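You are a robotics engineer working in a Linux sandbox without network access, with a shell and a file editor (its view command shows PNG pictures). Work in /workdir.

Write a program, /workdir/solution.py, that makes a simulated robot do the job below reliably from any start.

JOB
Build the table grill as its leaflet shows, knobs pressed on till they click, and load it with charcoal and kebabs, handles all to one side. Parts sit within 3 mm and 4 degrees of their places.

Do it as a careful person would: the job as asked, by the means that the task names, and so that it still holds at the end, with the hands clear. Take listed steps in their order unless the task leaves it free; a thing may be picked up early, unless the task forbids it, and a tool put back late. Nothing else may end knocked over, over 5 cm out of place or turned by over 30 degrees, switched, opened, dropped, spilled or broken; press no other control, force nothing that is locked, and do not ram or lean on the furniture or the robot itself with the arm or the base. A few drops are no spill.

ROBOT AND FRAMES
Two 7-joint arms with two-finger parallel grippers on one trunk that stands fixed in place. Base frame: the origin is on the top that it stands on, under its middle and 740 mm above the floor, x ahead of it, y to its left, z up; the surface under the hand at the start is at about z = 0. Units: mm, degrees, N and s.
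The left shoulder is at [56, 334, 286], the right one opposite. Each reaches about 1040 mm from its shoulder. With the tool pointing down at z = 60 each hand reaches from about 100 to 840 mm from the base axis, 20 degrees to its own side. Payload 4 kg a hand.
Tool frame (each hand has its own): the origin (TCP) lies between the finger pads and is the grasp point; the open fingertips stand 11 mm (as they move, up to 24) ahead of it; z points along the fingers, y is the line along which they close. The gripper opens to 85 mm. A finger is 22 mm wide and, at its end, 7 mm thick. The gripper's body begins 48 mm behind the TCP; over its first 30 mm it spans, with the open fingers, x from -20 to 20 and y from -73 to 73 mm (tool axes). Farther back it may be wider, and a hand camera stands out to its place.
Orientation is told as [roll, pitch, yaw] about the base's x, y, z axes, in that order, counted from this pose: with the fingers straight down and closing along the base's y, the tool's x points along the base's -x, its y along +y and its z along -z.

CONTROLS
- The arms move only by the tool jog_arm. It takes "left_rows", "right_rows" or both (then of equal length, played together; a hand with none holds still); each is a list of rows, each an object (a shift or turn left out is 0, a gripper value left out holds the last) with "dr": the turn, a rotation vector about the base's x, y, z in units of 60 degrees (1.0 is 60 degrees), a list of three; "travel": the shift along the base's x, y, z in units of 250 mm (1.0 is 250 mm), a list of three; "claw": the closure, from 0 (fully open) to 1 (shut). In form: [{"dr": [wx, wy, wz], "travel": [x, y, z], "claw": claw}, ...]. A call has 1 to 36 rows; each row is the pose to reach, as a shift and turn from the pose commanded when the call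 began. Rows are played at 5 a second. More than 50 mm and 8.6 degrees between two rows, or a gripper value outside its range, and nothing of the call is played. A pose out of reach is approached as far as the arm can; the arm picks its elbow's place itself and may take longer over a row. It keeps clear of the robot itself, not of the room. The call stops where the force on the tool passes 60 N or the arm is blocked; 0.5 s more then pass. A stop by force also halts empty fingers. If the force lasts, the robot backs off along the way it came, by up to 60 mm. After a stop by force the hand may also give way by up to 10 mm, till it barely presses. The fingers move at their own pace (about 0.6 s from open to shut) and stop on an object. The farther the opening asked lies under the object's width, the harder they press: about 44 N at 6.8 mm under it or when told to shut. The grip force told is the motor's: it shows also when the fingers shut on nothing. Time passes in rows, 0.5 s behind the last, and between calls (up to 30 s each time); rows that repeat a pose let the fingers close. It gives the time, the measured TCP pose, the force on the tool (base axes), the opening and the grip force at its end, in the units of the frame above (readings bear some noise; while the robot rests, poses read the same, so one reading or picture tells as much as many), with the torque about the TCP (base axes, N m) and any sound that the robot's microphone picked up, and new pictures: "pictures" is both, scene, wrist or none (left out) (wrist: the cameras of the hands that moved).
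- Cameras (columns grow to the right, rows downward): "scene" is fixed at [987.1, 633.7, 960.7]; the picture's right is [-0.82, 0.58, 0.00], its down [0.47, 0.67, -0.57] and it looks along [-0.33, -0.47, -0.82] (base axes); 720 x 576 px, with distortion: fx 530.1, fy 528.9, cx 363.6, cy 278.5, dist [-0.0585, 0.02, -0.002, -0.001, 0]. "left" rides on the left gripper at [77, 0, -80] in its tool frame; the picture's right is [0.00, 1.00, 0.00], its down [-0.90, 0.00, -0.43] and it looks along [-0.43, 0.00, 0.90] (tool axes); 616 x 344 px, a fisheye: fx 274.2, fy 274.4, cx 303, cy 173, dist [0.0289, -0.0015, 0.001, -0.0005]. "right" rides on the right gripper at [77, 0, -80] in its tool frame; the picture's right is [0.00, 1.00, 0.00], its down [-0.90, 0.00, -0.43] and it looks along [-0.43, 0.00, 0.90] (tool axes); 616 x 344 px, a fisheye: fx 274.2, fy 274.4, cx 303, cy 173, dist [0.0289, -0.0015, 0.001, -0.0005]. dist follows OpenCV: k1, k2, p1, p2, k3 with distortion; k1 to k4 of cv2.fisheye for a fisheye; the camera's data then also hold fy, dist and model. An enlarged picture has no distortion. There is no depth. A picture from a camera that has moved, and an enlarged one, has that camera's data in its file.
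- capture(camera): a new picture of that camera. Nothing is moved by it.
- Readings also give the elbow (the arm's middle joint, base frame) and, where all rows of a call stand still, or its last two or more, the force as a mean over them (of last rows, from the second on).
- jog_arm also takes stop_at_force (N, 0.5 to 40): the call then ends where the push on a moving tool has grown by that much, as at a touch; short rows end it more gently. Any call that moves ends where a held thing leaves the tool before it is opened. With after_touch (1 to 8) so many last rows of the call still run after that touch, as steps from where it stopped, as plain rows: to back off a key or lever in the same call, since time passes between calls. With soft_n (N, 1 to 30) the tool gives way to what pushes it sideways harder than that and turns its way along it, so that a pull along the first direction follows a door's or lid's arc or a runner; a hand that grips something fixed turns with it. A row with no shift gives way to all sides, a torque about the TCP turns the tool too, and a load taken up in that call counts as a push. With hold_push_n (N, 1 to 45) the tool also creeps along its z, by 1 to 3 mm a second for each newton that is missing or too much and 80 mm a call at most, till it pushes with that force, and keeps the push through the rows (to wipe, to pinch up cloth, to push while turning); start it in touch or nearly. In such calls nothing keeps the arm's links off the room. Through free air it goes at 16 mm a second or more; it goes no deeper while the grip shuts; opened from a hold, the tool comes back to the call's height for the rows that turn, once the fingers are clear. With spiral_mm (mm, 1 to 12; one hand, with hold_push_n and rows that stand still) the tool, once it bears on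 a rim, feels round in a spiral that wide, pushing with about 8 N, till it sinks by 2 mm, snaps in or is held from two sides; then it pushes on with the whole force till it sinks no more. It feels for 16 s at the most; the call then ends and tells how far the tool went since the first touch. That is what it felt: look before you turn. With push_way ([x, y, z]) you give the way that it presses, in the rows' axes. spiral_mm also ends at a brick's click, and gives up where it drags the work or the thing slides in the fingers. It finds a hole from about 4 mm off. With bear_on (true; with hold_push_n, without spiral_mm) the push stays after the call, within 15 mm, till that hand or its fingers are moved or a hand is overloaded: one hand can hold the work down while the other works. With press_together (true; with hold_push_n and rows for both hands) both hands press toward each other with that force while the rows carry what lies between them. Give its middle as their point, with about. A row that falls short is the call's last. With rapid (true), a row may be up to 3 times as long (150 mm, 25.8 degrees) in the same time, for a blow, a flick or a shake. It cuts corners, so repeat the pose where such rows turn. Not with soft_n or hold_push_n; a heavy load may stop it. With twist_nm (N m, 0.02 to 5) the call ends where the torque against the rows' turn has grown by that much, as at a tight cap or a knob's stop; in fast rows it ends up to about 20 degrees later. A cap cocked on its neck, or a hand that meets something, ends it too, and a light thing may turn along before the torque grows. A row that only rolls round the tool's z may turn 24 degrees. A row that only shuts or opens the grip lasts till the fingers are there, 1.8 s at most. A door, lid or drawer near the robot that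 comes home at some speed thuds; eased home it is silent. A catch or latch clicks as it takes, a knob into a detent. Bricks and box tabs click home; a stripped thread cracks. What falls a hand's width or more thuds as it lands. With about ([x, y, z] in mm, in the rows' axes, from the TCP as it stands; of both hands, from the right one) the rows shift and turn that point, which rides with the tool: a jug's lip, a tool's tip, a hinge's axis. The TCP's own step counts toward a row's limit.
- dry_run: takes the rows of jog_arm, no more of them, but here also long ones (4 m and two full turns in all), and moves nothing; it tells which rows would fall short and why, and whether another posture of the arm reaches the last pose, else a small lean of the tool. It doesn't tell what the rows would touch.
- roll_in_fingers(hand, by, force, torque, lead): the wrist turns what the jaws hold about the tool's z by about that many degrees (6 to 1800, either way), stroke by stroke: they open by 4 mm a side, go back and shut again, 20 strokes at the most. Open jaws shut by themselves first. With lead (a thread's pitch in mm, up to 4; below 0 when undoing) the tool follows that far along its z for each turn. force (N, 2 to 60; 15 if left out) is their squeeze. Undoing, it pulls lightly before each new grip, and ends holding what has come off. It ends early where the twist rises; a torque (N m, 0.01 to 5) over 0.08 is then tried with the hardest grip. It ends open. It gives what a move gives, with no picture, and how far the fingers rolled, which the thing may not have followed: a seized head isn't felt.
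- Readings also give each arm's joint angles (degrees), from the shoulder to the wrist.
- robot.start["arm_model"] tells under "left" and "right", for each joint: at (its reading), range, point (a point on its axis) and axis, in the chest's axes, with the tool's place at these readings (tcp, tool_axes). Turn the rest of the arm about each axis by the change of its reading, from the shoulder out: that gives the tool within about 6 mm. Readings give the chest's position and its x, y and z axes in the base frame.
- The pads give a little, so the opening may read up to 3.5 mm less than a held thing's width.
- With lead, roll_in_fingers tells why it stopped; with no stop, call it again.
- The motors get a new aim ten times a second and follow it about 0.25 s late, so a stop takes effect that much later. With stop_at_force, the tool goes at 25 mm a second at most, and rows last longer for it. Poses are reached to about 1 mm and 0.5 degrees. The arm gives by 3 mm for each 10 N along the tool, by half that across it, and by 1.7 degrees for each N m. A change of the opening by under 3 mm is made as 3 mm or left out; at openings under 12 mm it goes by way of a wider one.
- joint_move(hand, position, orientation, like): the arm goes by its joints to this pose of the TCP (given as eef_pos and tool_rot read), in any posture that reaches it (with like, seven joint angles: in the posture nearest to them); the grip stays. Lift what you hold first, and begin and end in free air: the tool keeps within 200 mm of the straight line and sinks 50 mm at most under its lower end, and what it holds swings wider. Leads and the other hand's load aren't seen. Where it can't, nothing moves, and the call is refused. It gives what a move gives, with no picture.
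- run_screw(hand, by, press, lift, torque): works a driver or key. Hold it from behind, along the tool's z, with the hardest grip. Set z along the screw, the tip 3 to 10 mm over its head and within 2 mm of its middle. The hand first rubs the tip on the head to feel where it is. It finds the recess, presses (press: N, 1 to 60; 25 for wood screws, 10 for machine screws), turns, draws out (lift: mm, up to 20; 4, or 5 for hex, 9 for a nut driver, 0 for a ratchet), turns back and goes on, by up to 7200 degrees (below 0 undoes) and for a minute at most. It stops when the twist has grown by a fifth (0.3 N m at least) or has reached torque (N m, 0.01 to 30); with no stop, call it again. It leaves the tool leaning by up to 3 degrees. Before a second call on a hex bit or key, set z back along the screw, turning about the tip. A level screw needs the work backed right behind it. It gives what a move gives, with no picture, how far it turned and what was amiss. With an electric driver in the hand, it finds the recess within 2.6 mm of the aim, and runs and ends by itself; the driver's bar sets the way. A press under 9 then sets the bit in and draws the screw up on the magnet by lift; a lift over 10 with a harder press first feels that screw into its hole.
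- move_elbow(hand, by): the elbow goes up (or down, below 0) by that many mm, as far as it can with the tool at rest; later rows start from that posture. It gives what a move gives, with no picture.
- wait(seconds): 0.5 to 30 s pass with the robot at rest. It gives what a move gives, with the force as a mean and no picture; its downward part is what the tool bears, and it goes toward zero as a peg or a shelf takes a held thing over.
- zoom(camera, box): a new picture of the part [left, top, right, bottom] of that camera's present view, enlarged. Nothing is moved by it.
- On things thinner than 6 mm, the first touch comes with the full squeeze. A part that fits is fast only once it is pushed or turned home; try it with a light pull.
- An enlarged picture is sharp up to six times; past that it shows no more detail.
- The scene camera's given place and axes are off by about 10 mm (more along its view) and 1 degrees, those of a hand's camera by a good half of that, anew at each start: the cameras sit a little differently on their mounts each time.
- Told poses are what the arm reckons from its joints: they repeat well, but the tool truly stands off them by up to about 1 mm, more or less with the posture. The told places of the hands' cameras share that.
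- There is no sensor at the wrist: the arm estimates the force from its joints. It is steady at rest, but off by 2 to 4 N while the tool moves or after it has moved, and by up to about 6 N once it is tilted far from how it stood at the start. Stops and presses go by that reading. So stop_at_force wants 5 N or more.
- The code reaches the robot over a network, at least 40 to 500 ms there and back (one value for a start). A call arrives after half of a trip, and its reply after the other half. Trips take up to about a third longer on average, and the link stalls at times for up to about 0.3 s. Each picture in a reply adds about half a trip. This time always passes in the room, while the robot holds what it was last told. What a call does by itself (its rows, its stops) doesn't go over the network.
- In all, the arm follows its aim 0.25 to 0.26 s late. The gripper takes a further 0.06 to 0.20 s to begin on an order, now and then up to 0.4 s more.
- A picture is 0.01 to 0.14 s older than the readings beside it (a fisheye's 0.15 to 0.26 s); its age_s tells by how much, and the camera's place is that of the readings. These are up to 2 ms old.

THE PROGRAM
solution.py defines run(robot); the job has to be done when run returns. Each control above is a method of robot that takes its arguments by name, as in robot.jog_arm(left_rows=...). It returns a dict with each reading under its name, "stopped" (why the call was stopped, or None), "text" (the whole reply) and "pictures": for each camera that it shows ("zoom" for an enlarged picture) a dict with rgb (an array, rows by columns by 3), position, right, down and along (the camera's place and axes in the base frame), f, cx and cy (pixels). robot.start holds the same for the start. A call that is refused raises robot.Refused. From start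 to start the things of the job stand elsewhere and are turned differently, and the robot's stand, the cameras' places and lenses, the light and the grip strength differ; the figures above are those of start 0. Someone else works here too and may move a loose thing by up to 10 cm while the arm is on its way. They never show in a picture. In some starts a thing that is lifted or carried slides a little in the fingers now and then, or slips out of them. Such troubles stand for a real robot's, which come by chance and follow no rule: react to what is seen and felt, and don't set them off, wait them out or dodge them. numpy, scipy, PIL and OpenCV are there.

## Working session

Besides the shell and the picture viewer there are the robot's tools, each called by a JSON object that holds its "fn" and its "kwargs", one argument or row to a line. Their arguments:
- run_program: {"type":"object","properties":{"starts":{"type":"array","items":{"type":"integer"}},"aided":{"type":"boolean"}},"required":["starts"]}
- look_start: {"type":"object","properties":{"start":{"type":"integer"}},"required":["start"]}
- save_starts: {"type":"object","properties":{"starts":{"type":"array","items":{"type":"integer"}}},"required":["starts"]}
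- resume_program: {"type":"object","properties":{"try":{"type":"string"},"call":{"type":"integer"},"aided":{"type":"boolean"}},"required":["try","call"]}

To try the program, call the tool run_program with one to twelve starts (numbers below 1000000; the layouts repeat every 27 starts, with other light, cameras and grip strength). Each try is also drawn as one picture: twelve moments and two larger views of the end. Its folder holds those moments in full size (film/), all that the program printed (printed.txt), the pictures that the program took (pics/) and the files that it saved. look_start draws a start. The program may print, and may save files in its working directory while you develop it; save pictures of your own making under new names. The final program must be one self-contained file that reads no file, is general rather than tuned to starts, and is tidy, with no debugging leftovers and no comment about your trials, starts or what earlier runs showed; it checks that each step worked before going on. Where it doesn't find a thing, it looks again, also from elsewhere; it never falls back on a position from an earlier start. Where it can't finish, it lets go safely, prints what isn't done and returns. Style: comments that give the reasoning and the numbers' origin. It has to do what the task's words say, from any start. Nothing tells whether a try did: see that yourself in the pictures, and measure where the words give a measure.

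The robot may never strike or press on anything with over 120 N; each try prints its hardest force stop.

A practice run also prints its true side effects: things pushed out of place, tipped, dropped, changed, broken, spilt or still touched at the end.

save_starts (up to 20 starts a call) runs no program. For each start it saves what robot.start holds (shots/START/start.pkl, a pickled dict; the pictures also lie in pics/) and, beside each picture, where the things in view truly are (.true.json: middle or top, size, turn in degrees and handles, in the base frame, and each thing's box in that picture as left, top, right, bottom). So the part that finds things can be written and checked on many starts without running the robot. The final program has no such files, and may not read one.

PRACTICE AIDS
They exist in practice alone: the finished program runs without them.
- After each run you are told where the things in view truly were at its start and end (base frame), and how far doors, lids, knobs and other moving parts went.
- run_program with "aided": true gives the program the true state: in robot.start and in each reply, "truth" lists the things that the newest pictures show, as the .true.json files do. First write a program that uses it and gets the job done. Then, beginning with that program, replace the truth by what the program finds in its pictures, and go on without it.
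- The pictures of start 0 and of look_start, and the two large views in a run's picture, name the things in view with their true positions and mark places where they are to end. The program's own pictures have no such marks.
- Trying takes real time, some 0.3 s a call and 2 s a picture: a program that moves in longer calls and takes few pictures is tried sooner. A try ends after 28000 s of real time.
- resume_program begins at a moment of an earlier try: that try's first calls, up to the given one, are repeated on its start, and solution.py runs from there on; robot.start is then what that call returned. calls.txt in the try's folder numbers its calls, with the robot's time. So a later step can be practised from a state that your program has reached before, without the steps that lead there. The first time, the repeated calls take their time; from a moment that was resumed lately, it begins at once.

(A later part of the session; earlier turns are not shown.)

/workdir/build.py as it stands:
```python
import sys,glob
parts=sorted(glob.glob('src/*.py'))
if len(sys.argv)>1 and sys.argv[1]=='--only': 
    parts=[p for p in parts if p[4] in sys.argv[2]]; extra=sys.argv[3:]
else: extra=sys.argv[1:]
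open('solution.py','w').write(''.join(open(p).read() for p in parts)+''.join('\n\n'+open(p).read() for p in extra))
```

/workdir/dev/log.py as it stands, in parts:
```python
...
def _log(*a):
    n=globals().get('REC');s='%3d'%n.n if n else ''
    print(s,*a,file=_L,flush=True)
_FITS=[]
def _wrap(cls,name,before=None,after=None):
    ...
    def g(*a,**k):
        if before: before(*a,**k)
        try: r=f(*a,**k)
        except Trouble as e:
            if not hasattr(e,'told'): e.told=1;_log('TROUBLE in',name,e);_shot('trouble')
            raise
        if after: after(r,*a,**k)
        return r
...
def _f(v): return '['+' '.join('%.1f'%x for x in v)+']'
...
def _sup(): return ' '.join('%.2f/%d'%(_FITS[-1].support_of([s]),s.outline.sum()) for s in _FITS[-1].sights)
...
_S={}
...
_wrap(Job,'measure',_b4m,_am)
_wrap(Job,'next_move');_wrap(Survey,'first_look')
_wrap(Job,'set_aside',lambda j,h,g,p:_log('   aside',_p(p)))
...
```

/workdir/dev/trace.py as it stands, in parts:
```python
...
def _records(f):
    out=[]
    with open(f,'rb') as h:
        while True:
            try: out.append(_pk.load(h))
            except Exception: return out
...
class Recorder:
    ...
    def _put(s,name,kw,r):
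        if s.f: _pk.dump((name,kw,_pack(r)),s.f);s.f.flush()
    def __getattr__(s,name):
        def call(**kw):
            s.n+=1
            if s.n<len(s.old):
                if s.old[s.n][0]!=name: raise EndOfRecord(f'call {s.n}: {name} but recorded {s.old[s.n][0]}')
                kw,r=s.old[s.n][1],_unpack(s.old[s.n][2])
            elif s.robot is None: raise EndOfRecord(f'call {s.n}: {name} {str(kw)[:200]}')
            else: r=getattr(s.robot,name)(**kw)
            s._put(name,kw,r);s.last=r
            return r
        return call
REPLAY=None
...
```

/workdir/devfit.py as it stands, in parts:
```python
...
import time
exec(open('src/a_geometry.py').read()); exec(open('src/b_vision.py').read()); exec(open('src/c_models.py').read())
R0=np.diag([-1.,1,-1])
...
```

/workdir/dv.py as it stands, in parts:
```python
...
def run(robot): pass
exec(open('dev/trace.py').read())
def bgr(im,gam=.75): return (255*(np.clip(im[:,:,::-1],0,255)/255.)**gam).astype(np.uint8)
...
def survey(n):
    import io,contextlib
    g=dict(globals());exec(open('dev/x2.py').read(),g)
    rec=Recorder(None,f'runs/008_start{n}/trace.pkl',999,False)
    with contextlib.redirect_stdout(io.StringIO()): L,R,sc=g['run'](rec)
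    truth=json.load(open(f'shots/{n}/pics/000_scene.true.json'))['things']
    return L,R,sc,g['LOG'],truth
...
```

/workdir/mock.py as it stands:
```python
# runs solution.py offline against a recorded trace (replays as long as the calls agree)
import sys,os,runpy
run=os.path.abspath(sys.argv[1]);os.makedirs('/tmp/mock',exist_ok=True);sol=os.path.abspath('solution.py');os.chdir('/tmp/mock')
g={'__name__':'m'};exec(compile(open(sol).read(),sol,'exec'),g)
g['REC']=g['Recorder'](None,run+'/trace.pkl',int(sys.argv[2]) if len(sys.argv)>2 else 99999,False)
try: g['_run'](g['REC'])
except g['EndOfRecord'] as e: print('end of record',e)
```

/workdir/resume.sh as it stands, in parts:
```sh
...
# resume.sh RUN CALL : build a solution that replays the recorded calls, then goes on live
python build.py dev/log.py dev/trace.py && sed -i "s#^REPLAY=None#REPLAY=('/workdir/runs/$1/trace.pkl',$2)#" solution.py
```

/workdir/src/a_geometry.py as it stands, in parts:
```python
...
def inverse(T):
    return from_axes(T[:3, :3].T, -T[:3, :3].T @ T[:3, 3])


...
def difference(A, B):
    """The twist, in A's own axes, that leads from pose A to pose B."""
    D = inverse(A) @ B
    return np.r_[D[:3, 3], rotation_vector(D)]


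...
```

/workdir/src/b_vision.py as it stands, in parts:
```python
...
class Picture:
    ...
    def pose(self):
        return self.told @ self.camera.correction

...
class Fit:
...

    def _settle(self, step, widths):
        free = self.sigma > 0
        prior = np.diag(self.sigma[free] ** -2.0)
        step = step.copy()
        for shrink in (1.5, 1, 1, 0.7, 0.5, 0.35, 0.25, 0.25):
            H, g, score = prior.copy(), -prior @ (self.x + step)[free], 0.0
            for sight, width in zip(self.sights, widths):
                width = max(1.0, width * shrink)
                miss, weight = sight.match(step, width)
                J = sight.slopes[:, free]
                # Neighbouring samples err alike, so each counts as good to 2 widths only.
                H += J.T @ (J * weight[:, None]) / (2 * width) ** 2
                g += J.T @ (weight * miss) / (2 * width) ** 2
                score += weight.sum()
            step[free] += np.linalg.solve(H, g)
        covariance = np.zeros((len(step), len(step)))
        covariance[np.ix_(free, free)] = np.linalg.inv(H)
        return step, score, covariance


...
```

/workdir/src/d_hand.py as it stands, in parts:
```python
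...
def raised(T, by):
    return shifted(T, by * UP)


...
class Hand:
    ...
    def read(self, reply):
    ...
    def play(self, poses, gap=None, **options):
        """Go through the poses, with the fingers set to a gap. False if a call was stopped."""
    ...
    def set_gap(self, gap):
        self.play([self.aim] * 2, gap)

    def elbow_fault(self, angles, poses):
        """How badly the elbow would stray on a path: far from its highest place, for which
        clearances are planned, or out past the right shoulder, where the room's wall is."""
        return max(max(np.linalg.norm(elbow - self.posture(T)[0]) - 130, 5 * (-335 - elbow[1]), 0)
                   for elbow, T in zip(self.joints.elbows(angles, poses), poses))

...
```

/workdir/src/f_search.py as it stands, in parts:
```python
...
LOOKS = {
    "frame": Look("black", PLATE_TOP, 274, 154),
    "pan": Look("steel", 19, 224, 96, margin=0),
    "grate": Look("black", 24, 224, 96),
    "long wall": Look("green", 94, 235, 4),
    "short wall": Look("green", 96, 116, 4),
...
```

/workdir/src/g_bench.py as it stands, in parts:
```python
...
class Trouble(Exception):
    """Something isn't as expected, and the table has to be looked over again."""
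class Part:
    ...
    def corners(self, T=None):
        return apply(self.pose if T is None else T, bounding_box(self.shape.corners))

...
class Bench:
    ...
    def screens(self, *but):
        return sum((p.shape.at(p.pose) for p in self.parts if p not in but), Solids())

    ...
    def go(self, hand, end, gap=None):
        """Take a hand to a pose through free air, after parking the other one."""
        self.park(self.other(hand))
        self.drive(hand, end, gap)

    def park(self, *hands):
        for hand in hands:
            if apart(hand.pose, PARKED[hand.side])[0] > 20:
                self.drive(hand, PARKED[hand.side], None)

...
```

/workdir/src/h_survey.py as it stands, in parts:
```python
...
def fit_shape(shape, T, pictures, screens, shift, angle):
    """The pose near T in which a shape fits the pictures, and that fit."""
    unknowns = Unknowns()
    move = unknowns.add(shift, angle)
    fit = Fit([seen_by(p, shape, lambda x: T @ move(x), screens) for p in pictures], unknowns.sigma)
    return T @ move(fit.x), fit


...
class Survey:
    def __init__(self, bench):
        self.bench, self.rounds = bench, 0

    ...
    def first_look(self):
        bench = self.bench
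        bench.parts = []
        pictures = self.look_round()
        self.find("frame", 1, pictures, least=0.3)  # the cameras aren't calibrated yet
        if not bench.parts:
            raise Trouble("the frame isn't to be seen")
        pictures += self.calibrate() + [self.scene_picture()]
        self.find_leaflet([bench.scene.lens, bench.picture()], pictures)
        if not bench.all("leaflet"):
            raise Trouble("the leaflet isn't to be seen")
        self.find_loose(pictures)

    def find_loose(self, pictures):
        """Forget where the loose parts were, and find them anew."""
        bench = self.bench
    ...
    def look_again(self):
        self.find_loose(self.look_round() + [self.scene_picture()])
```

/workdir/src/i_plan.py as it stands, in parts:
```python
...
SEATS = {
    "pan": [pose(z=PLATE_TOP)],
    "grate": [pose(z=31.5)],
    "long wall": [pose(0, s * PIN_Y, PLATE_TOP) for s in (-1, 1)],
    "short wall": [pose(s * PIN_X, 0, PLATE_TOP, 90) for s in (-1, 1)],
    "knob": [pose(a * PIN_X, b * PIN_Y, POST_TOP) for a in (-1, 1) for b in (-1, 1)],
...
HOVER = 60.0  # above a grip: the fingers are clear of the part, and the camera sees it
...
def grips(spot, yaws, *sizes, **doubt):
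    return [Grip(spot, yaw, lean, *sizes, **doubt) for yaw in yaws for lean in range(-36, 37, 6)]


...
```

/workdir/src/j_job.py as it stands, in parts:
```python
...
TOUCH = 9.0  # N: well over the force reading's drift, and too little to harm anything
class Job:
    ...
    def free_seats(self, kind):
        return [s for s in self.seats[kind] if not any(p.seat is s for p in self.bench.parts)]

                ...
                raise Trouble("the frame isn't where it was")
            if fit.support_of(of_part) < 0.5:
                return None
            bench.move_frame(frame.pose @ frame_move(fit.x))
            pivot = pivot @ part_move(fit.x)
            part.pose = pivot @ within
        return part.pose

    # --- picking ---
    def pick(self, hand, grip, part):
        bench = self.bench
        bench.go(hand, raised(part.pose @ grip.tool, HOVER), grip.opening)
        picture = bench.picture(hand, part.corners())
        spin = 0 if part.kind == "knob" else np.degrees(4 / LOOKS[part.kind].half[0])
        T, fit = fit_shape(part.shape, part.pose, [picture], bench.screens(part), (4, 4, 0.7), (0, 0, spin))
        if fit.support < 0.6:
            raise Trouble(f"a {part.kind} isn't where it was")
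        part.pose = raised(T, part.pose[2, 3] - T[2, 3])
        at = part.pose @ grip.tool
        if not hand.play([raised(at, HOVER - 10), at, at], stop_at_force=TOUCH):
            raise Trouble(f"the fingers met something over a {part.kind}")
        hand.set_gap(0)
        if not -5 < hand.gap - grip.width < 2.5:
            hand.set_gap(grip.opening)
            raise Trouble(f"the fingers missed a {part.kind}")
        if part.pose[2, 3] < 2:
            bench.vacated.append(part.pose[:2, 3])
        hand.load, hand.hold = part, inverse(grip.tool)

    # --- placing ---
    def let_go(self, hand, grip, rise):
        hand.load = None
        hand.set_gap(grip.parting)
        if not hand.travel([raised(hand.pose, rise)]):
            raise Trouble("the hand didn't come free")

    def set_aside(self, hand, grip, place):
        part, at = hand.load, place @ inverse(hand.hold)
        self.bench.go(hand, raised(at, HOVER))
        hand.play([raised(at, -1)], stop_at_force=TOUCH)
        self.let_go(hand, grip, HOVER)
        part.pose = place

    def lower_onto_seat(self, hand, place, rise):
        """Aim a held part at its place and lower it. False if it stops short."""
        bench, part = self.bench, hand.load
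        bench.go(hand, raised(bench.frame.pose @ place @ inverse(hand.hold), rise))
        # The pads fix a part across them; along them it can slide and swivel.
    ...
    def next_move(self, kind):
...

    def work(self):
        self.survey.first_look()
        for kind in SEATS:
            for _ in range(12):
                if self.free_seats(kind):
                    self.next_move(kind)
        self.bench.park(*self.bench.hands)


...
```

View /workdir/view/a.png

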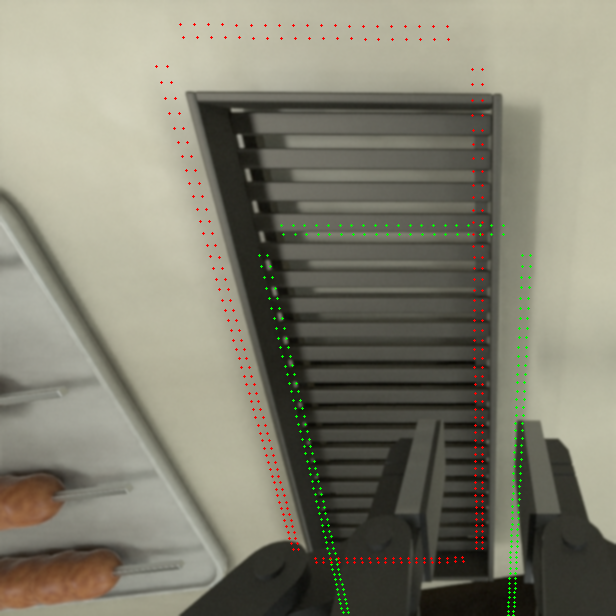

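```bash
cd /workdir && python - <<'E'
import re
p='src/b_vision.py';s=open(p).read()
s=s.replace('''    def _settle(self, step, widths):''','''    def support_across(self):
        """The same for the edges that run across a shape. They alone tell where it is lengthwise."""
        hits = [s.hits[np.abs(s.shape.tangents[s.index, 0]) < 0.5] for s in self.sights]
        return (sum(h.sum() for h in hits) + 3) / (sum(map(len, hits)) + 3)  # a few prove nothing

    def _settle(self, step, widths):''')
open(p,'w').write(s)

p='src/j_job.py';s=open(p).read()
a=s.index('    # --- picking ---');b=s.index('    # --- placing ---')
s=s[:a]+'''    # --- picking ---
    def locate(self, hand, part):
        """Fit a part that lies before the hand. Returns how far its corners were off."""
        before, picture = part.corners(), self.bench.picture(hand, part.corners())
        spin = 0 if part.kind == "knob" else np.degrees(4 / LOOKS[part.kind].half[0])
        T, fit = fit_shape(part.shape, part.pose, [picture], self.bench.screens(part), (4, 4, 0.7), (0, 0, spin))
        if fit.support < 0.6 or fit.support_across() < 0.35:
            raise Trouble(f"a {part.kind} isn't where it was")
        part.pose = raised(T, part.pose[2, 3] - T[2, 3])
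        return np.linalg.norm(part.corners() - before, axis=1).max()

    def pick(self, hand, grip, part):
        bench = self.bench
        bench.go(hand, raised(part.pose @ grip.tool, HOVER), grip.opening)
        # A part that is far off may have been caught on the move, and is looked at again.
        if not any(self.locate(hand, part) < 6 for _ in range(3)):
            raise Trouble(f"a {part.kind} doesn't lie still")
        at = part.pose @ grip.tool
        if not hand.play([raised(at, HOVER - 10), at, at], stop_at_force=TOUCH):
            raise Trouble(f"the fingers met something over a {part.kind}")
        if self.locate(hand, part) > 5:
            raise Trouble(f"a {part.kind} has moved from between the fingers")
        hand.set_gap(0)
        if not hand.grips(grip.width):
            hand.set_gap(grip.opening)
            raise Trouble(f"the fingers missed a {part.kind}")
        if part.pose[2, 3] < 2:
            bench.vacated.append(part.pose[:2, 3])
        part.home, part.grip = part.pose, grip
        hand.load, hand.hold = part, inverse(grip.tool)

'''+s[b:]
a=s.index('    def work(self):')
s=s[:a]+'''    def empty_hands(self):
        for hand in self.bench.hands:
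            part = hand.load
            if part and hand.grips(part.grip.width):
                self.set_aside(hand, part.grip, part.home)
            hand.load = None

    def steps_left(self):
        return [kind for kind in SEATS if self.free_seats(kind)]

    def work(self):
        troubles, lost = 0, False
        while self.steps_left() and troubles < 6:
            try:
                if not self.survey.done:
                    self.survey.first_look()
                elif lost:
                    self.empty_hands()
                    self.survey.look_again()
                lost = False
                self.next_move(self.steps_left()[0])
            except (Trouble, self.bench.hands[0].robot.Refused) as trouble:
                print("Trouble:", trouble)
                troubles, lost = troubles + 1, True
        self.bench.park(*self.bench.hands)
        print("Not done:", self.steps_left())


def run(robot):
    Job(robot).work()
'''
open(p,'w').write(s)

p='src/h_survey.py';s=open(p).read()
s=s.replace("self.bench, self.rounds = bench, 0","self.bench, self.rounds, self.done = bench, 0, False")
s=s.replace('''        self.find_loose(pictures)

    def find_loose''','''        self.find_loose(pictures)
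        self.done = True

    def find_loose''')
open(p,'w').write(s)

p='src/d_hand.py';s=open(p).read()
s=s.replace('''    def elbow_fault(''','''    def grips(self, width):
        """Whether the shut fingers are on something that wide; the pads give by up to 3.5 mm."""
        return max(width - 5, 1.0) < self.gap < width + 2.5

    def elbow_fault(''')
open(p,'w').write(s)

p='dev/log.py';s=open(p).read()
s=s.replace("_wrap(Job,'next_move');","""def _al(r,j,h,p): _log('   locate %.1f'%r,_f(difference(_S['L'],p.pose)[[0,1,5]]),_sup(),'across %.2f'%_FITS[-1].support_across())
_wrap(Job,'locate',lambda j,h,p:_S.update(L=p.pose.copy()),_al)
_TR={}
def _truth(r):
    for t in r.get('truth',[]):
        v=np.r_[t['centre'],t['yaw'] or 0,t.get('tilt') or 0];o=_TR.get(t['name'])
        if o is None or np.abs(v-o).max()>2.5:
            if o is not None: _log('      ~',t['name'],_f(o),'->',_f(v))
            _TR[t['name']]=v
_wrap(Job,'next_move');""")
s=s.replace("_log('TROUBLE in',name,e)","_log('TROUBLE in',name,e,_sup() if _FITS else '',_FITS and '%.2f'%_FITS[-1].support_across())")
open(p,'w').write(s)
p='dev/trace.py';s=open(p).read()
s=s.replace("s._put(name,kw,r);s.last=r\n","s._put(name,kw,r);s.last=r\n            if '_truth' in globals(): _truth(r)\n")
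open(p,'w').write(s)
E
python - <<'E'
import sys; sys.path.insert(0,'/workdir')
import os; os.chdir('/workdir')
import dv
R=dv._records('runs/012_start0/trace.pkl')
print([t['name'] for t in R[52][2]['truth']])
E
python build.py dev/log.py dev/trace.py && python mock.py runs/012_start0 | tail -3; tail -5 /tmp/mock/dev.log
```

```text
['black grill frame', 'steel ash pan', 'iron coal grate', 'long grill wall', 'short grill wall', 'long grill wall', 'short grill wall', 'charcoal briquette', 'charcoal briquette', 'charcoal briquette', 'charcoal briquette', 'charcoal briquette', 'seekh kebab', 'seekh kebab', 'seekh kebab', 'seekh kebab']
end of record call 56: zoom but recorded jog_arm
 55       ~ seekh kebab [710.0 505.0 16.0 86.0 0.0] -> [699.0 337.0 16.0 86.0 0.0]
 55       ~ seekh kebab [699.0 337.0 16.0 86.0 0.0] -> [702.0 393.0 16.0 86.0 0.0]
 55       ~ seekh kebab [702.0 393.0 16.0 86.0 0.0] -> [706.0 449.0 16.0 86.0 0.0]
 55       ~ seekh kebab [706.0 449.0 16.0 86.0 0.0] -> [710.0 505.0 16.0 86.0 0.0]
 55    play r [9.0]   err [-0.1 -0.8 -0.4] F [1.1 -0.3 -0.3] M [-1.1 1.7 -1.6] gap 22.2
```

```bash
cd /workdir && python - <<'E'
p='dev/log.py';s=open(p).read()
a=s.index('_TR={}');b=s.index("_wrap(Job,'next_move');")
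s=s[:a]+'''_TR=[]
def _truth(r):
    for t in r.get('truth',[]):
        v=np.r_[t['centre'],t['yaw'] or 0,t.get('tilt') or 0]
        if not any(n==t['name'] and np.abs(v-o).max()<2.5 for n,o in _TR):
            _TR.append((t['name'],v))
            if REC.n>45: _log('      ~',t['name'],_f(v))
'''+s[b:]
open(p,'w').write(s)
E
python build.py dev/log.py dev/trace.py && python mock.py runs/012_start0 | tail -3; tail -5 /tmp/mock/dev.log
```

```text
end of record call 56: zoom but recorded jog_arm
 52 find briquette +0.63/1.00[782.1 93.3 0.0 53.9] +0.66/0.94[663.8 39.9 0.0 9.5] +0.57/0.98[799.7 181.5 0.0 62.6] +0.60/0.95[724.8 -64.9 0.0 38.2] +0.54/0.96[805.2 -66.1 0.0 40.8]
 52 find knob +0.57/0.98[399.9 128.3 0.0 90.0] +0.52/1.00[750.7 261.0 0.0 60.0] +0.47/0.98[698.0 148.2 0.0 30.0] +0.42/1.00[705.2 97.6 0.0 30.0]
 52 PICK pan right [761.4 -265.6 0.0 | 88.0 0.0] lean 0 w 1.6 cpu 32
 54    locate 5.2 [-4.6 -0.9 -0.4] 1.00/118 across 1.00
 55    play r [9.0]   err [-0.1 -0.8 -0.4] F [1.1 -0.3 -0.3] M [-1.1 1.7 -1.6] gap 22.2
```

{"fn": "run_program", "kwargs": {
  "starts": [0,1],
  "aided": true
}}

```text
start 0: the program ran to its end; ended at 633 s after 278 calls; force stops 0; side effects: none; picture: runs/013_start0/film.png
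truly, at the start (base frame, mm): black grill frame middle [524.0, 100.0, 60.0], turned 94.0 degrees; steel ash pan middle [761.0, -270.0, 10.0], turned 88.0 degrees; iron coal grate middle [460.0, 417.0, 13.0], turned 78.0 degrees; long grill wall middle [547.0, -181.0, 55.0], turned 106.0 degrees; short grill wall middle [628.0, -158.0, 55.0], turned 106.0 degrees; long grill wall middle [507.0, -192.0, 55.0], turned 106.0 degrees; short grill wall middle [588.0, -170.0, 55.0], turned 106.0 degrees; charcoal briquette middle [805.0, -66.0, 14.0], turned -49.0 degrees; charcoal briquette middle [724.0, -65.0, 14.0], turned -52.0 degrees; charcoal briquette middle [781.0, 94.0, 14.0], turned -36.0 degrees; charcoal briquette middle [662.0, 40.0, 14.0], turned -80.0 degrees; charcoal briquette middle [800.0, 182.0, 14.0], turned -27.0 degrees; seekh kebab middle [699.0, 337.0, 16.0], turned 86.0 degrees; seekh kebab middle [702.0, 393.0, 16.0], turned 86.0 degrees; seekh kebab middle [706.0, 449.0, 16.0], turned 86.0 degrees; seekh kebab middle [710.0, 505.0, 16.0], turned 86.0 degrees
truly, at the end (base frame, mm): black grill frame middle [524.0, 100.0, 60.0], turned 94.0 degrees; steel ash pan middle [524.0, 100.0, 28.0], turned 94.0 degrees; iron coal grate middle [524.0, 100.0, 45.0], turned 94.0 degrees; long grill wall middle [589.0, 104.0, 63.0], turned 94.0 degrees; short grill wall middle [533.0, -25.0, 63.0], turned -176.0 degrees; long grill wall middle [460.0, 94.0, 63.0], turned 94.0 degrees; short grill wall middle [514.0, 224.0, 63.0], turned -176.0 degrees; charcoal briquette middle [805.0, -66.0, 14.0], turned -49.0 degrees; charcoal briquette middle [724.0, -65.0, 14.0], turned -52.0 degrees; charcoal briquette middle [781.0, 94.0, 14.0], turned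 -36.0 degrees; charcoal briquette middle [662.0, 40.0, 14.0], turned -80.0 degrees; charcoal briquette middle [800.0, 182.0, 14.0], turned -27.0 degrees; seekh kebab middle [699.0, 337.0, 16.0], turned 86.0 degrees; seekh kebab middle [702.0, 393.0, 16.0], turned 86.0 degrees; seekh kebab middle [706.0, 449.0, 16.0], turned 86.0 degrees; seekh kebab middle [710.0, 505.0, 16.0], turned 86.0 degrees
solution.py:653: RuntimeWarning: invalid value encountered in arccos
  return elbow, np.degrees(np.arccos(-back[2])), np.degrees(np.arctan2(back[1], back[0])) % 360
Trouble: a knob isn't where it was
Trouble: a knob isn't where it was
Trouble: a knob isn't where it was
Trouble: a knob isn't where it was
Trouble: a knob isn't where it was
Trouble: a knob isn't where it was
Not done: ['knob', 'briquette', 'kebab']
real 755 s, cpu 95 s, 278 calls

start 1: the program ran to its end; ended at 608 s after 238 calls; force stops 0; side effects: sigri pan is still touched; picture: runs/013_start1/film.png
truly, at the start (base frame, mm): black grill frame middle [552.0, 88.0, 60.0], turned 91.0 degrees; steel ash pan middle [733.0, -227.0, 10.0], turned 116.0 degrees; iron coal grate middle [471.0, 393.0, 13.0], turned 100.0 degrees; long grill wall middle [463.0, -226.0, 55.0], turned 91.0 degrees; short grill wall middle [547.0, -224.0, 55.0], turned 91.0 degrees; long grill wall middle [421.0, -226.0, 55.0], turned 91.0 degrees; short grill wall middle [505.0, -225.0, 55.0], turned 91.0 degrees; charcoal briquette middle [784.0, -59.0, 14.0], turned 8.0 degrees; charcoal briquette middle [742.0, 17.0, 14.0], turned 88.0 degrees; charcoal briquette middle [782.0, 97.0, 14.0], turned 76.0 degrees; charcoal briquette middle [691.0, 168.0, 14.0], turned -146.0 degrees; charcoal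 briquette middle [765.0, 185.0, 14.0], turned 161.0 degrees; seekh kebab middle [704.0, 285.0, 16.0], turned 92.0 degrees; seekh kebab middle [701.0, 341.0, 16.0], turned 92.0 degrees; seekh kebab middle [699.0, 397.0, 16.0], turned 92.0 degrees; seekh kebab middle [697.0, 453.0, 16.0], turned 92.0 degrees
truly, at the end (base frame, mm): black grill frame middle [552.0, 87.0, 60.0], turned 91.0 degrees; steel ash pan middle [435.0, -265.0, 328.0], turned 90.0 degrees; iron coal grate middle [471.0, 393.0, 13.0], turned 100.0 degrees; long grill wall middle [463.0, -226.0, 55.0], turned 91.0 degrees; short grill wall middle [547.0, -224.0, 55.0], turned 91.0 degrees; long grill wall middle [421.0, -226.0, 55.0], turned 91.0 degrees; short grill wall middle [505.0, -225.0, 55.0], turned 91.0 degrees; charcoal briquette middle [784.0, -59.0, 14.0], turned 8.0 degrees; charcoal briquette middle [742.0, 17.0, 14.0], turned 88.0 degrees; charcoal briquette middle [782.0, 97.0, 14.0], turned 76.0 degrees; charcoal briquette middle [691.0, 168.0, 14.0], turned -146.0 degrees; charcoal briquette middle [765.0, 185.0, 14.0], turned 161.0 degrees; seekh kebab middle [704.0, 285.0, 16.0], turned 92.0 degrees; seekh kebab middle [701.0, 341.0, 16.0], turned 92.0 degrees; seekh kebab middle [699.0, 397.0, 16.0], turned 92.0 degrees; seekh kebab middle [697.0, 453.0, 16.0], turned 92.0 degrees
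Trouble: the right camera doesn't see the frame alike from all sides
Trouble: a pan isn't where it was
Trouble: a pan isn't where it was
Trouble: a pan isn't where it was
Trouble: a pan doesn't go into its place
Trouble: a pan doesn't go into its place
Not done: ['pan', 'grate', 'long wall', 'short wall', 'knob', 'briquette', 'kebab']
real 679 s, cpu 97 s, 238 calls
```

```bash
cd /workdir && cut -c1-230 runs/013_start0/dev.log | sed -n '10,120p'
```

```text
 52 find briquette +0.65/0.96[663.5 39.9 0.0 9.6] +0.63/0.98[782.0 93.3 0.0 54.0] +0.57/0.97[799.8 181.6 0.0 62.6] +0.59/0.94[724.9 -64.9 0.0 38.3] +0.54/0.97[805.2 -66.3 0.0 40.8]
 52 find knob +0.57/0.99[400.0 128.3 0.0 90.0] +0.54/1.00[750.6 261.1 0.0 60.0] +0.47/0.97[698.0 148.2 0.0 30.0] +0.42/0.99[705.1 97.6 0.0 30.0]
 52 PICK pan right [761.4 -265.6 0.0 | 87.8 0.0] lean 0 w 1.6 cpu 26
 54    locate 4.5 [-4.2 -0.7 -0.2] 1.00/118 across 1.00
 55    play r [9.0]   err [-0.5 -0.3 -0.4] F [1.0 0.2 0.5] M [-1.3 1.4 0.3] gap 22.2
 56    locate 0.1 [-0.1 -0.0 0.0] 0.90/100 across 1.00
 57    play r {}   err [-0.4 -0.1 0.0] F [0.5 0.4 0.4] M [-2.3 1.3 0.0] gap 2.7
 57    picked; moved [-4.2 -0.7 0.0 0.0 0.0 -0.2] 0.90/100
 57    to [0.0 0.0 17.5 | 0.0 0.0]
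 58       ~ steel ash pan [521.0 99.0 141.0 94.0 0.0]
 60    measure in hand [0.3 -0.4 1.0 0.3 -0.0 -0.0] F [0.4 0.2 -3.6] frame [0.8 -1.5 -0.9 0.2] 0.92/102 0.83/216 0.84/121 0.89/576 
 61       ~ steel ash pan [524.0 100.0 137.0 95.0 0.0]
 62       ~ steel ash pan [524.0 100.0 29.0 94.0 0.0]
 62    play r [9.0]   err [0.7 0.4 3.5] F [1.5 -1.0 3.5] M [-0.9 4.7 -1.0] gap 2.7
 66    measure SEATED [-0.1 -0.3 0.6 0.0 0.1 -0.2] frame [0.1 0.2 0.4 -0.1] 1.00/118 0.80/233 1.00/136 0.90/716 
 66 PICK grate left [461.5 413.5 0.0 | 77.7 0.0] lean 0 w 3 cpu 28
 69    locate 3.2 [2.4 1.9 0.1] 1.00/172 across 0.98
 70    play l [9.0]   err [-0.2 0.5 0.6] F [-1.8 0.3 0.1] M [0.2 -2.6 1.2] gap 21.4
 71    locate 0.6 [0.6 0.1 -0.0] 1.00/160 across 1.00
 72    play l {}   err [-0.5 0.1 -0.5] F [-1.0 1.1 1.7] M [-5.2 -0.9 -1.3] gap 2.7
 72    picked; moved [3.0 2.0 0.0 0.0 0.0 0.0] 1.00/160
 72    to [0.0 0.0 31.5 | 0.0 0.0]
 73       ~ iron coal grate [524.0 100.0 144.0 94.0 0.0]
 75    measure in hand [-0.1 -0.1 0.3 -0.5 0.2 0.1] F [-0.7 0.3 -3.6] frame [-0.8 1.1 0.6 -0.0] 1.00/105 0.88/213 0.88/121 0.91/559 
 76       ~ iron coal grate [524.0 100.0 140.0 94.0 1.0]
 77       ~ iron coal grate [524.0 100.0 45.0 94.0 0.0]
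 77    play l [9.0]   err [0.6 -0.2 2.0] F [-0.7 1.8 2.1] M [-0.4 1.3 1.1] gap 2.7
 81    measure SEATED [0.0 -0.1 0.5 -0.1 0.0 0.0] frame [-0.2 0.1 0.2 0.0] 0.92/172 0.83/246 0.63/136 0.91/690 
 81 PICK long wall left [547.5 -180.3 10.0 | 105.7 0.0] lean 12 w 3 cpu 30
 83    locate 2.1 [-1.1 1.1 -0.3] 0.99/178 across 0.99
 84    play l [9.0]   err [0.2 0.7 -0.3] F [-2.3 -0.2 0.4] M [1.1 -3.5 1.4] gap 21.8
 85    locate 0.4 [-0.1 -0.3 0.0] 0.99/100 across 0.98
 86    play l {}   err [0.4 0.5 0.1] F [-2.5 -0.3 0.8] M [1.1 -2.9 1.1] gap 2.7
 86    picked; moved [-1.1 0.8 0.0 0.0 0.0 -0.3] 0.99/100
 86    to [0.0 -65.0 17.5 | 0.0 0.0]
 87       ~ long grill wall [589.0 103.0 177.0 94.0 0.0]
 89    measure in hand [1.0 -0.1 0.1 -0.2 -0.0 0.1] F [-1.1 0.1 -1.8] frame [0.1 -0.0 -0.3 -0.1] 1.00/147 0.96/416 0.98/213 0.90/585 
 90       ~ long grill wall [588.0 104.0 170.0 94.0 0.0]
 91       ~ long grill wall [589.0 104.0 63.0 94.0 0.0]
 91    play l [9.0]   err [0.6 -0.1 2.6] F [-3.9 0.9 4.5] M [1.5 -2.9 0.9] gap 2.7
 95    measure SEATED [-0.3 0.4 1.1 0.3 0.1 0.0] frame [-0.3 -0.8 0.4 0.0] 0.99/233 0.85/407 0.98/179 0.88/477 
 95 PICK long wall left [507.3 -191.8 10.0 | 105.3 0.0] lean 18 w 3 cpu 31
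 97    locate 1.8 [-1.3 1.0 0.1] 0.99/166 across 0.99
 98    play l [9.0]   err [0.7 0.1 0.1] F [-1.1 -0.7 0.9] M [3.4 -0.3 1.2] gap 21.8
 99    locate 0.3 [0.3 0.0 0.0] 0.99/112 across 0.98
100    play l {}   err [0.7 0.1 -0.1] F [-1.5 -0.6 0.0] M [1.5 0.1 0.7] gap 2.7
100    picked; moved [-1.1 1.1 0.0 0.0 0.0 0.1] 0.99/112
100    to [0.0 65.0 17.5 | 0.0 0.0]
101       ~ long grill wall [460.0 95.0 177.0 95.0 0.0]
103    measure in hand [0.4 -0.5 -0.6 -0.4 0.0 0.1] F [-1.5 -0.6 -1.5] frame [-0.3 0.4 0.1 0.0] 0.99/154 0.94/321 0.95/217 0.90/607 
104       ~ long grill wall [459.0 95.0 172.0 95.0 0.0]
105       ~ long grill wall [459.0 94.0 63.0 94.0 0.0]
105    play l [9.0]   err [1.1 -0.4 2.2] F [-2.4 0.3 4.2] M [1.4 -0.5 2.2] gap 2.7
109    measure SEATED [-1.0 -0.1 0.4 0.2 0.1 0.1] frame [0.5 -0.2 0.1 -0.1] 1.00/220 0.75/347 0.98/110 0.89/506 
109 PICK short wall left [586.2 -169.6 10.0 | 105.5 0.0] lean 18 w 3 cpu 33
111    locate 1.5 [-1.3 -0.7 -0.2] 1.00/112 across 1.00
112    play l [9.0]   err [0.2 -0.2 -0.0] F [-0.7 0.0 2.9] M [2.1 -0.8 -0.3] gap 21.8
113    locate 0.2 [0.1 -0.0 0.1] 1.00/70 across 1.00
114    play l {}   err [0.1 -0.2 0.2] F [-1.5 -0.5 2.2] M [2.8 -2.0 0.1] gap 2.7
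114    picked; moved [-1.1 -0.7 0.0 0.0 0.0 -0.1] 1.00/70
114    to [125.0 0.0 17.5 | 90.0 0.0]
115       ~ short grill wall [515.0 223.0 177.0 -176.0 0.0]
117    measure in hand [2.1 0.3 -1.8 -0.2 0.0 0.1] F [-1.3 0.4 -1.7] frame [-0.5 0.7 -0.3 0.0] 0.94/66 0.80/127 0.97/106 0.89/527 
118       ~ short grill wall [514.0 223.0 170.0 -176.0 0.0]
119       ~ short grill wall [513.0 224.0 63.0 -176.0 0.0]
119    play l [9.0] stop=stopped in row 4 (left hand): the force on the tool changed by as much  err [0.6 0.0 4.3] F [-2.3 1.7 2.0] M [-1.7 -0.4 -1.0] gap 2.7
123    measure SEATED [0.4 0.6 1.6 0.1 0.1 0.1] frame [1.2 -0.4 0.1 0.0] 1.00/110 0.83/204 1.00/69 0.88/428 
123 PICK short wall right [627.1 -158.6 10.0 | 105.2 0.0] lean 0 w 3 cpu 34
126    locate 1.4 [-0.6 -1.0 0.3] 0.98/84 across 1.00
127    play r [9.0]   err [-0.1 -0.3 -0.7] F [2.2 0.4 0.4] M [-0.1 3.9 -0.5] gap 21.8
128    locate 1.1 [0.8 -0.7 -0.0] 1.00/130 across 1.00
129    play r {}   err [0.0 -0.1 0.2] F [2.6 0.5 0.2] M [-0.1 3.4 -0.4] gap 2.7
129    picked; moved [0.2 -1.7 0.0 0.0 0.0 0.2] 1.00/130
129    to [-125.0 0.0 17.5 | 90.0 0.0]
130       ~ short grill wall [531.0 -25.0 177.0 -176.0 0.0]
132    measure in hand [0.3 -0.1 -0.9 -0.2 -0.4 -0.3] F [0.7 0.3 -2.7] frame [-0.0 -0.9 -0.4 0.1] 1.00/104 0.88/227 0.97/112 0.89/435 
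133       ~ short grill wall [533.0 -26.0 170.0 -176.0 0.0]
134       ~ short grill wall [533.0 -25.0 63.0 -176.0 0.0]
134    play r [9.0]   err [0.2 0.5 3.5] F [0.9 -0.7 4.7] M [-0.3 4.9 -1.3] gap 2.7
138    measure SEATED [0.0 -0.0 0.9 -0.0 0.2 -0.3] frame [0.3 0.1 -0.6 0.1] 1.00/109 0.88/223 1.00/39 0.88/401 
138 PICK knob left [698.0 148.2 0.0 | 120.0 0.0] lean 6 w 25 cpu 40
141    locate 0.3 [0.2 0.3 0.0] 0.90/40 across 0.88
142    play l [9.0]   err [0.2 0.2 -0.4] F [-0.7 1.0 0.3] M [-0.2 -2.3 1.1] gap 42.1
143    locate 0.0 [-0.0 -0.0 0.0] 1.00/40 across 0.85
144    play l {}   err [-0.1 0.3 -0.3] F [-0.8 1.0 0.4] M [-0.2 -2.4 1.1] gap 25.0
144    picked; moved [0.2 0.3 0.0 0.0 0.0 0.0] 1.00/40
144    to [125.0 -65.0 109.0 | -30.0 0.0]
147    measure in hand [-0.5 -0.5 -0.4 0.2 1.1 -0.0] F [-1.0 1.3 1.5] frame [0.3 0.9 0.1 -0.2] 1.00/40 0.73/64 1.00/15 0.88/376 
149    play l [9.0] stop=stopped in row 2 (left hand): the force on the tool changed by as much  err [0.5 0.3 3.6] F [-1.3 0.4 2.2] M [1.5 -1.3 0.4] gap 25.0
152    play l {}   err [-0.4 -0.3 0.0] F [-1.0 0.4 1.2] M [0.3 -1.0 0.0] gap 0.0
154    play l [9.0] stop=stopped in row 1 (left hand): the force on the tool changed by as much  err [-0.2 -0.3 9.6] F [-1.4 0.5 3.3] M [0.8 -1.5 -0.2] gap 0.0
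155    play l [35, [0, 0, -1]]  snap err [0.2 0.1 -1.4] F [-12.4 1.8 35.8] M [4.9 0.2 1.6] gap 0.0
158    measure SEATED [-0.1 0.0 0.5 -0.1 0.1 0.0] frame [-0.5 0.8 -0.1 -0.0] 1.00/34 0.77/56 1.00/40 0.89/357 
158 PICK knob left [400.0 128.3 0.0 | 180.0 0.0] lean 6 w 25 cpu 45
160    locate 0.8 [0.4 0.7 0.0] 0.87/15 across 0.94
161    play l [9.0]   err [-0.7 -0.0 0.1] F [-1.9 0.0 1.0] M [-0.8 -2.4 -1.0] gap 42.5
162 TROUBLE in locate a knob isn't where it was  1.00
181 find kebab +0.59/0.93[679.9 336.4 4.0 -3.8] +0.58/0.92[683.6 392.5 4.0 -3.8] +0.55/0.94[687.4 448.4 4.0 -3.7] +0.54/0.93[690.9 504.3 4.0 -3.7] 0.59/0.71
181 find briquette +0.60/0.92[661.3 39.5 0.0 8.7] +0.54/0.93[725.2 -65.0 0.0 37.5] +0.48/0.98[805.5 -66.3 0.0 39.3] +0.46/0.91[780.4 93.3 0.0 53.1] +0.42/0.94[799.0 181.4 0.0 62.2] 0.29/0.30
181 find knob +0.62/0.97[400.6 127.9 0.0 60.0] +0.50/0.97[704.8 97.5 0.0 0.0] +0.46/1.00[750.4 260.5 0.0 0.0]
181 PICK knob left [400.6 127.9 0.0 | 180.0 0.0] lean 6 w 25 cpu 55
183    locate 0.9 [0.7 0.6 0.0] 0.85/13 across 0.87
184    play l [9.0]   err [0.0 0.4 0.2] F [-1.2 1.2 2.3] M [-2.2 -2.7 0.8] gap 42.5
185 TROUBLE in locate a knob isn't where it was  1.00
204 find kebab +0.61/0.92[683.8 392.7 4.0 -4.0] +0.60/0.93[680.0 336.6 4.0 -4.1] +0.57/0.93[687.1 448.7 4.0 -4.0] +0.55/0.95[690.4 504.7 4.0 -4.0] 0.61/0.67
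204 find briquette +0.63/0.99[661.7 38.8 0.0 10.7] +0.53/1.00[724.3 -64.9 0.0 38.7] +0.54/0.98[781.2 92.3 0.0 55.1] +0.51/0.98[799.8 180.3 0.0 64.1] +0.50/0.98[804.2 -66.6 0.0 39.9]
204 find knob +0.54/1.00[750.3 259.9 0.0 60.0] +0.44/0.98[704.8 97.7 0.0 30.0] +0.43/0.89[401.1 128.4 0.0 60.0]
204 PICK knob left [401.1 128.4 0.0 | 180.0 0.0] lean 6 w 25 cpu 65
206    locate 2.0 [1.7 1.1 0.0] 0.79/14 across 0.76
207    play l [9.0]   err [-0.5 -0.3 -0.3] F [-1.2 -0.2 1.0] M [1.0 -2.6 0.2] gap 41.7
208 TROUBLE in locate a knob isn't where it was  1.00
```

```bash
cd /workdir && cut -c1-230 runs/013_start1/dev.log | grep -v "find [lskb]"; ls runs/013_start1/fits runs/013_start0/fits
```

```text
  2    swing right [164.9 -363.1 692.0] -> [144.9 -328.8 698.1] fault 141 -> 0 tool [0.2 -0.1 -0.2 0.0 0.0 0.0]
 20 find frame +0.60/0.76[552.0 81.6 0.0 91.3] 0.31/0.48
 33 TROUBLE in calibrate the right camera doesn't see the frame alike from all sides 0.41/165 0.61/703 0.56/769 0.59/681 0.68/773 0.64
 51 find frame +0.57/0.74[552.0 86.4 0.0 92.2] 0.28/0.39
 81 calibrated [552.0 85.8 -1.0 | 90.9 0.0] ['[-4.1 -2.0 4.9 0.0 -0.1 -0.1]', '[-4.2 6.3 2.4 -0.0 -0.1 0.9]', '[9.1 -2.2 6.3 -0.5 0.2 -0.1]']
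 83 leaflet ['[374.6 89.6 0.0 | 1.5 0.0]']
 83 find grate +0.75/0.75[472.5 390.1 0.0 100.2] 0.42/0.80
 83 find pan +0.68/0.91[731.9 -230.9 0.0 116.3] 0.37/0.70
 83 PICK pan right [731.9 -230.9 0.0 | 116.3 0.0] lean 0 w 1.6 cpu 33
 85 TROUBLE in locate a pan isn't where it was 0.59/97 1.00
105 find grate +0.72/0.91[472.2 392.2 0.0 99.8] 0.42/0.80
105 find pan +0.65/0.88[733.7 -230.2 0.0 116.6] 0.42/0.71
105 PICK pan right [733.7 -230.2 0.0 | 116.6 0.0] lean 0 w 1.6 cpu 47
107 TROUBLE in locate a pan isn't where it was 0.59/97 0.93
110    swing left [103.1 319.9 704.0] -> [91.0 358.0 705.0] fault 60 -> 0 tool [0.0 -0.2 0.2 -0.1 0.0 -0.1]
123    swing right [193.0 -289.0 682.9] -> [193.1 -248.8 677.0] fault 176 -> 3 tool [0.3 0.3 0.4 0.0 0.0 0.0]
131 find grate +0.70/0.87[471.9 390.5 0.0 99.9] 0.48/0.75
131 find pan +0.73/0.82[732.4 -227.7 0.0 116.5] 0.44/0.70
131 PICK pan right [732.4 -227.7 0.0 | 116.5 0.0] lean 0 w 1.6 cpu 62
133 TROUBLE in locate a pan isn't where it was 0.59/97 0.93
153 find grate +0.74/0.90[472.4 390.8 0.0 99.9] 0.43/0.72
153 find pan +0.75/0.86[732.7 -230.4 0.0 116.1] 0.46/0.77
153 PICK pan right [732.7 -230.4 0.0 | 116.1 0.0] lean 0 w 1.6 cpu 78
155    locate 2.8 [-1.0 -2.1 -0.2] 0.96/96 across 1.00
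156    play r [9.0]   err [-0.2 -0.7 -0.1] F [-0.6 0.0 1.5] M [-1.1 -0.8 0.8] gap 22.4
157    locate 3.1 [-0.0 -1.5 -0.8] 0.73/78 across 1.00
158    play r {}   err [-0.5 -0.2 0.4] F [-0.9 0.0 1.7] M [-0.9 -1.4 1.7] gap 2.9
158    picked; moved [-1.0 -3.6 0.0 0.0 0.0 -1.0] 0.73/78
158    to [0.0 0.0 17.5 | 0.0 0.0]
159       ~ steel ash pan [549.0 88.0 140.0 91.0 1.0]
161    measure in hand [0.3 -0.7 -0.7 0.4 0.5 0.2] F [0.1 -0.6 -2.9] frame [-2.4 0.3 -1.3 0.0] 0.91/79 0.53/206 0.97/120 0.87/578 
162       ~ steel ash pan [551.0 85.0 134.0 91.0 0.0]
163       ~ steel ash pan [552.0 87.0 29.0 91.0 0.0]
163    play r [9.0] stop=stopped in row 4 (right hand): the force on the tool changed by as muc  err [0.9 1.0 5.8] F [0.3 1.0 -0.5] M [0.2 0.8 1.3] gap 2.9
166    measure in hand [0.6 0.1 0.5 -0.2 -0.0 0.1] F [-0.2 -0.6 -2.4] frame [-0.1 0.3 -0.8 0.0] 0.89/80 0.55/202 0.98/121 0.89/581 
168    play r [9.0] stop=stopped in row 4 (right hand): the force on the tool changed by as muc  err [0.9 2.0 7.2] F [1.0 1.0 -2.7] M [0.6 1.6 0.0] gap 2.9
169       ~ steel ash pan [550.0 84.0 139.0 91.0 1.0]
171    measure in hand [0.7 -0.2 -0.1 -0.1 -0.3 0.0] F [-0.7 -0.9 -2.0] frame [0.2 0.1 -0.5 0.0] 0.91/79 0.55/221 0.94/121 0.87/579 
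173    play r [9.0] stop=stopped in row 4 (right hand): the force on the tool changed by as muc  err [0.8 2.1 8.0] F [0.5 0.7 -3.0] M [0.3 -0.7 0.9] gap 2.9
176    measure in hand [-0.1 0.2 0.0 -0.1 -0.5 -0.0] F [-1.4 0.8 -2.5] frame [0.1 -0.1 -0.3 -0.0] 0.94/78 0.53/215 0.98/121 0.89/576 
178    play r [9.0] stop=stopped in row 4 (right hand): the force on the tool changed by as muc  err [1.0 1.6 7.2] F [0.9 1.0 -1.8] M [-0.1 -0.3 0.9] gap 2.9
181    measure in hand [0.7 0.0 0.2 -0.2 -0.5 -0.0] F [0.3 -0.3 -1.6] frame [0.2 0.2 -0.2 0.0] 0.97/78 0.54/213 0.96/121 0.87/580 
183    play r [9.0] stop=stopped in row 4 (right hand): the force on the tool changed by as muc  err [1.1 2.0 7.8] F [0.0 1.1 -2.8] M [0.7 0.5 -0.3] gap 2.9
183 TROUBLE in seat a pan doesn't go into its place 0.97/78 0.54/213 0.96/121 0.87/580 0.77
183    aside [736.4 -229.7 0.0 | 115.1 0.0]
184       ~ steel ash pan [735.0 -229.0 70.0 115.0 1.0]
185    play r [9.0]   err [0.4 -0.1 1.8] F [-0.1 -1.0 0.8] M [3.1 0.0 1.0] gap 2.9
207 find grate +0.75/0.84[471.4 392.1 0.0 99.8] 0.41/0.88
207 find pan +0.68/0.90[736.1 -231.6 0.0 114.3] 0.40/0.79
207 PICK pan right [736.1 -231.6 0.0 | 114.3 0.0] lean 0 w 1.6 cpu 95
209    locate 2.8 [-1.7 -1.3 0.4] 0.95/97 across 0.89
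210    play r [9.0]   err [-0.1 -0.0 -0.1] F [-0.3 0.7 0.4] M [-1.1 -0.6 0.8] gap 22.4
211    locate 3.0 [-0.0 -2.6 -0.2] 0.85/78 across 1.00
212    play r {}   err [-0.1 -0.1 0.5] F [-0.6 0.8 0.7] M [-1.7 -0.3 0.6] gap 2.9
212    picked; moved [-1.7 -3.9 0.0 0.0 0.0 0.2] 0.85/78
212    to [0.0 0.0 17.5 | 0.0 0.0]
215    measure in hand [2.4 -0.5 0.5 0.0 0.0 0.1] F [0.4 -0.3 -2.6] frame [-0.5 -0.2 -0.0 0.0] 0.94/79 0.51/203 0.97/121 0.88/581 
217    play r [9.0] stop=stopped in row 4 (right hand): the force on the tool changed by as muc  err [1.4 2.1 8.8] F [0.8 1.2 -2.9] M [0.1 -0.2 0.9] gap 2.9
220    measure in hand [0.4 -0.2 -0.0 -0.1 -0.3 -0.0] F [0.3 0.3 -2.6] frame [0.2 0.5 -0.1 0.0] 0.97/78 0.53/217 0.98/121 0.88/579 
222    play r [9.0] stop=stopped in row 4 (right hand): the force on the tool changed by as muc  err [1.8 1.9 7.0] F [0.1 0.8 -0.7] M [-1.3 -0.1 1.7] gap 2.9
225    measure in hand [0.3 -0.0 -0.1 -0.0 -0.3 0.0] F [1.1 -0.6 -2.1] frame [0.0 -0.1 -0.1 0.0] 0.99/78 0.55/199 0.98/121 0.89/579 
227       ~ steel ash pan [551.0 84.0 32.0 91.0 2.0]
227    play r [9.0] stop=stopped in row 3 (right hand): the force on the tool changed by as muc  err [1.4 0.1 9.8] F [1.9 -0.4 -2.3] M [0.2 -0.9 0.4] gap 2.9
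230    measure in hand [0.5 -0.1 0.1 -0.1 -1.3 0.0] F [0.9 0.0 -2.2] frame [0.2 -0.1 0.0 0.0] 0.96/77 0.56/200 0.96/121 0.87/577 
231       ~ steel ash pan [548.0 85.0 133.0 91.0 1.0]
232       ~ steel ash pan [549.0 85.0 35.0 91.0 1.0]
232    play r [9.0] stop=stopped in row 3 (right hand): the force on the tool changed by as muc  err [-0.6 0.4 13.4] F [1.7 -0.3 -1.9] M [0.3 1.3 -1.2] gap 2.9
235    measure in hand [0.1 0.1 -0.2 -0.1 -0.5 0.1] F [-0.5 -1.5 -3.4] frame [-0.4 0.1 -0.0 0.0] 0.96/77 0.53/212 0.94/120 0.89/581 
237    play r [9.0] stop=stopped in row 4 (right hand): the force on the tool changed by as muc  err [1.5 1.8 7.7] F [-0.2 -0.3 1.4] M [-0.6 2.0 -1.5] gap 2.9
237 TROUBLE in seat a pan doesn't go into its place 0.96/77 0.53/212 0.94/120 0.89/581 0.78
238       ~ steel ash pan [435.0 -265.0 329.0 90.0 3.0]
runs/013_start0/fits:
0057_pick.jpg
0060_held.jpg
0066_seated.jpg
0072_pick.jpg
0075_held.jpg
0081_seated.jpg
0086_pick.jpg
0089_held.jpg
0095_seated.jpg
0100_pick.jpg
0103_held.jpg
0109_seated.jpg
0114_pick.jpg
0117_held.jpg
0123_seated.jpg
0129_pick.jpg
0132_held.jpg
0138_seated.jpg
0144_pick.jpg
0147_held.jpg
0158_seated.jpg
0254_trouble.jpg

runs/013_start1/fits:
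0033_trouble.jpg
0085_trouble.jpg
0107_trouble.jpg
0133_trouble.jpg
0158_pick.jpg
0161_held.jpg
0166_held.jpg
0171_held.jpg
0176_held.jpg
0181_held.jpg
0183_trouble.jpg
0212_pick.jpg
0215_held.jpg
0220_held.jpg
0225_held.jpg
0230_held.jpg
0235_held.jpg
0237_trouble.jpg
```

```bash
cd /workdir && python - <<'E'
import cv2,numpy as np
f=['runs/013_start1/fits/'+n for n in ('0033_trouble.jpg','0085_trouble.jpg','0158_pick.jpg','0166_held.jpg')]
ims=[cv2.imread(x) for x in f]
print([i.shape for i in ims])
a=ims[0][:,:1240];b=np.hstack([np.pad(i,((0,620-i.shape[0]),(0,0),(0,0))) for i in ims[1:3]])
W=max(a.shape[1],b.shape[1],ims[3].shape[1])
cv2.imwrite('view/a.png',np.vstack([np.pad(i,((0,0),(0,W-i.shape[1]),(0,0))) for i in (a,b,ims[3])]))
E
```

```text
[(616, 1848, 3), (616, 616, 3), (616, 616, 3), (616, 1336, 3)]
```

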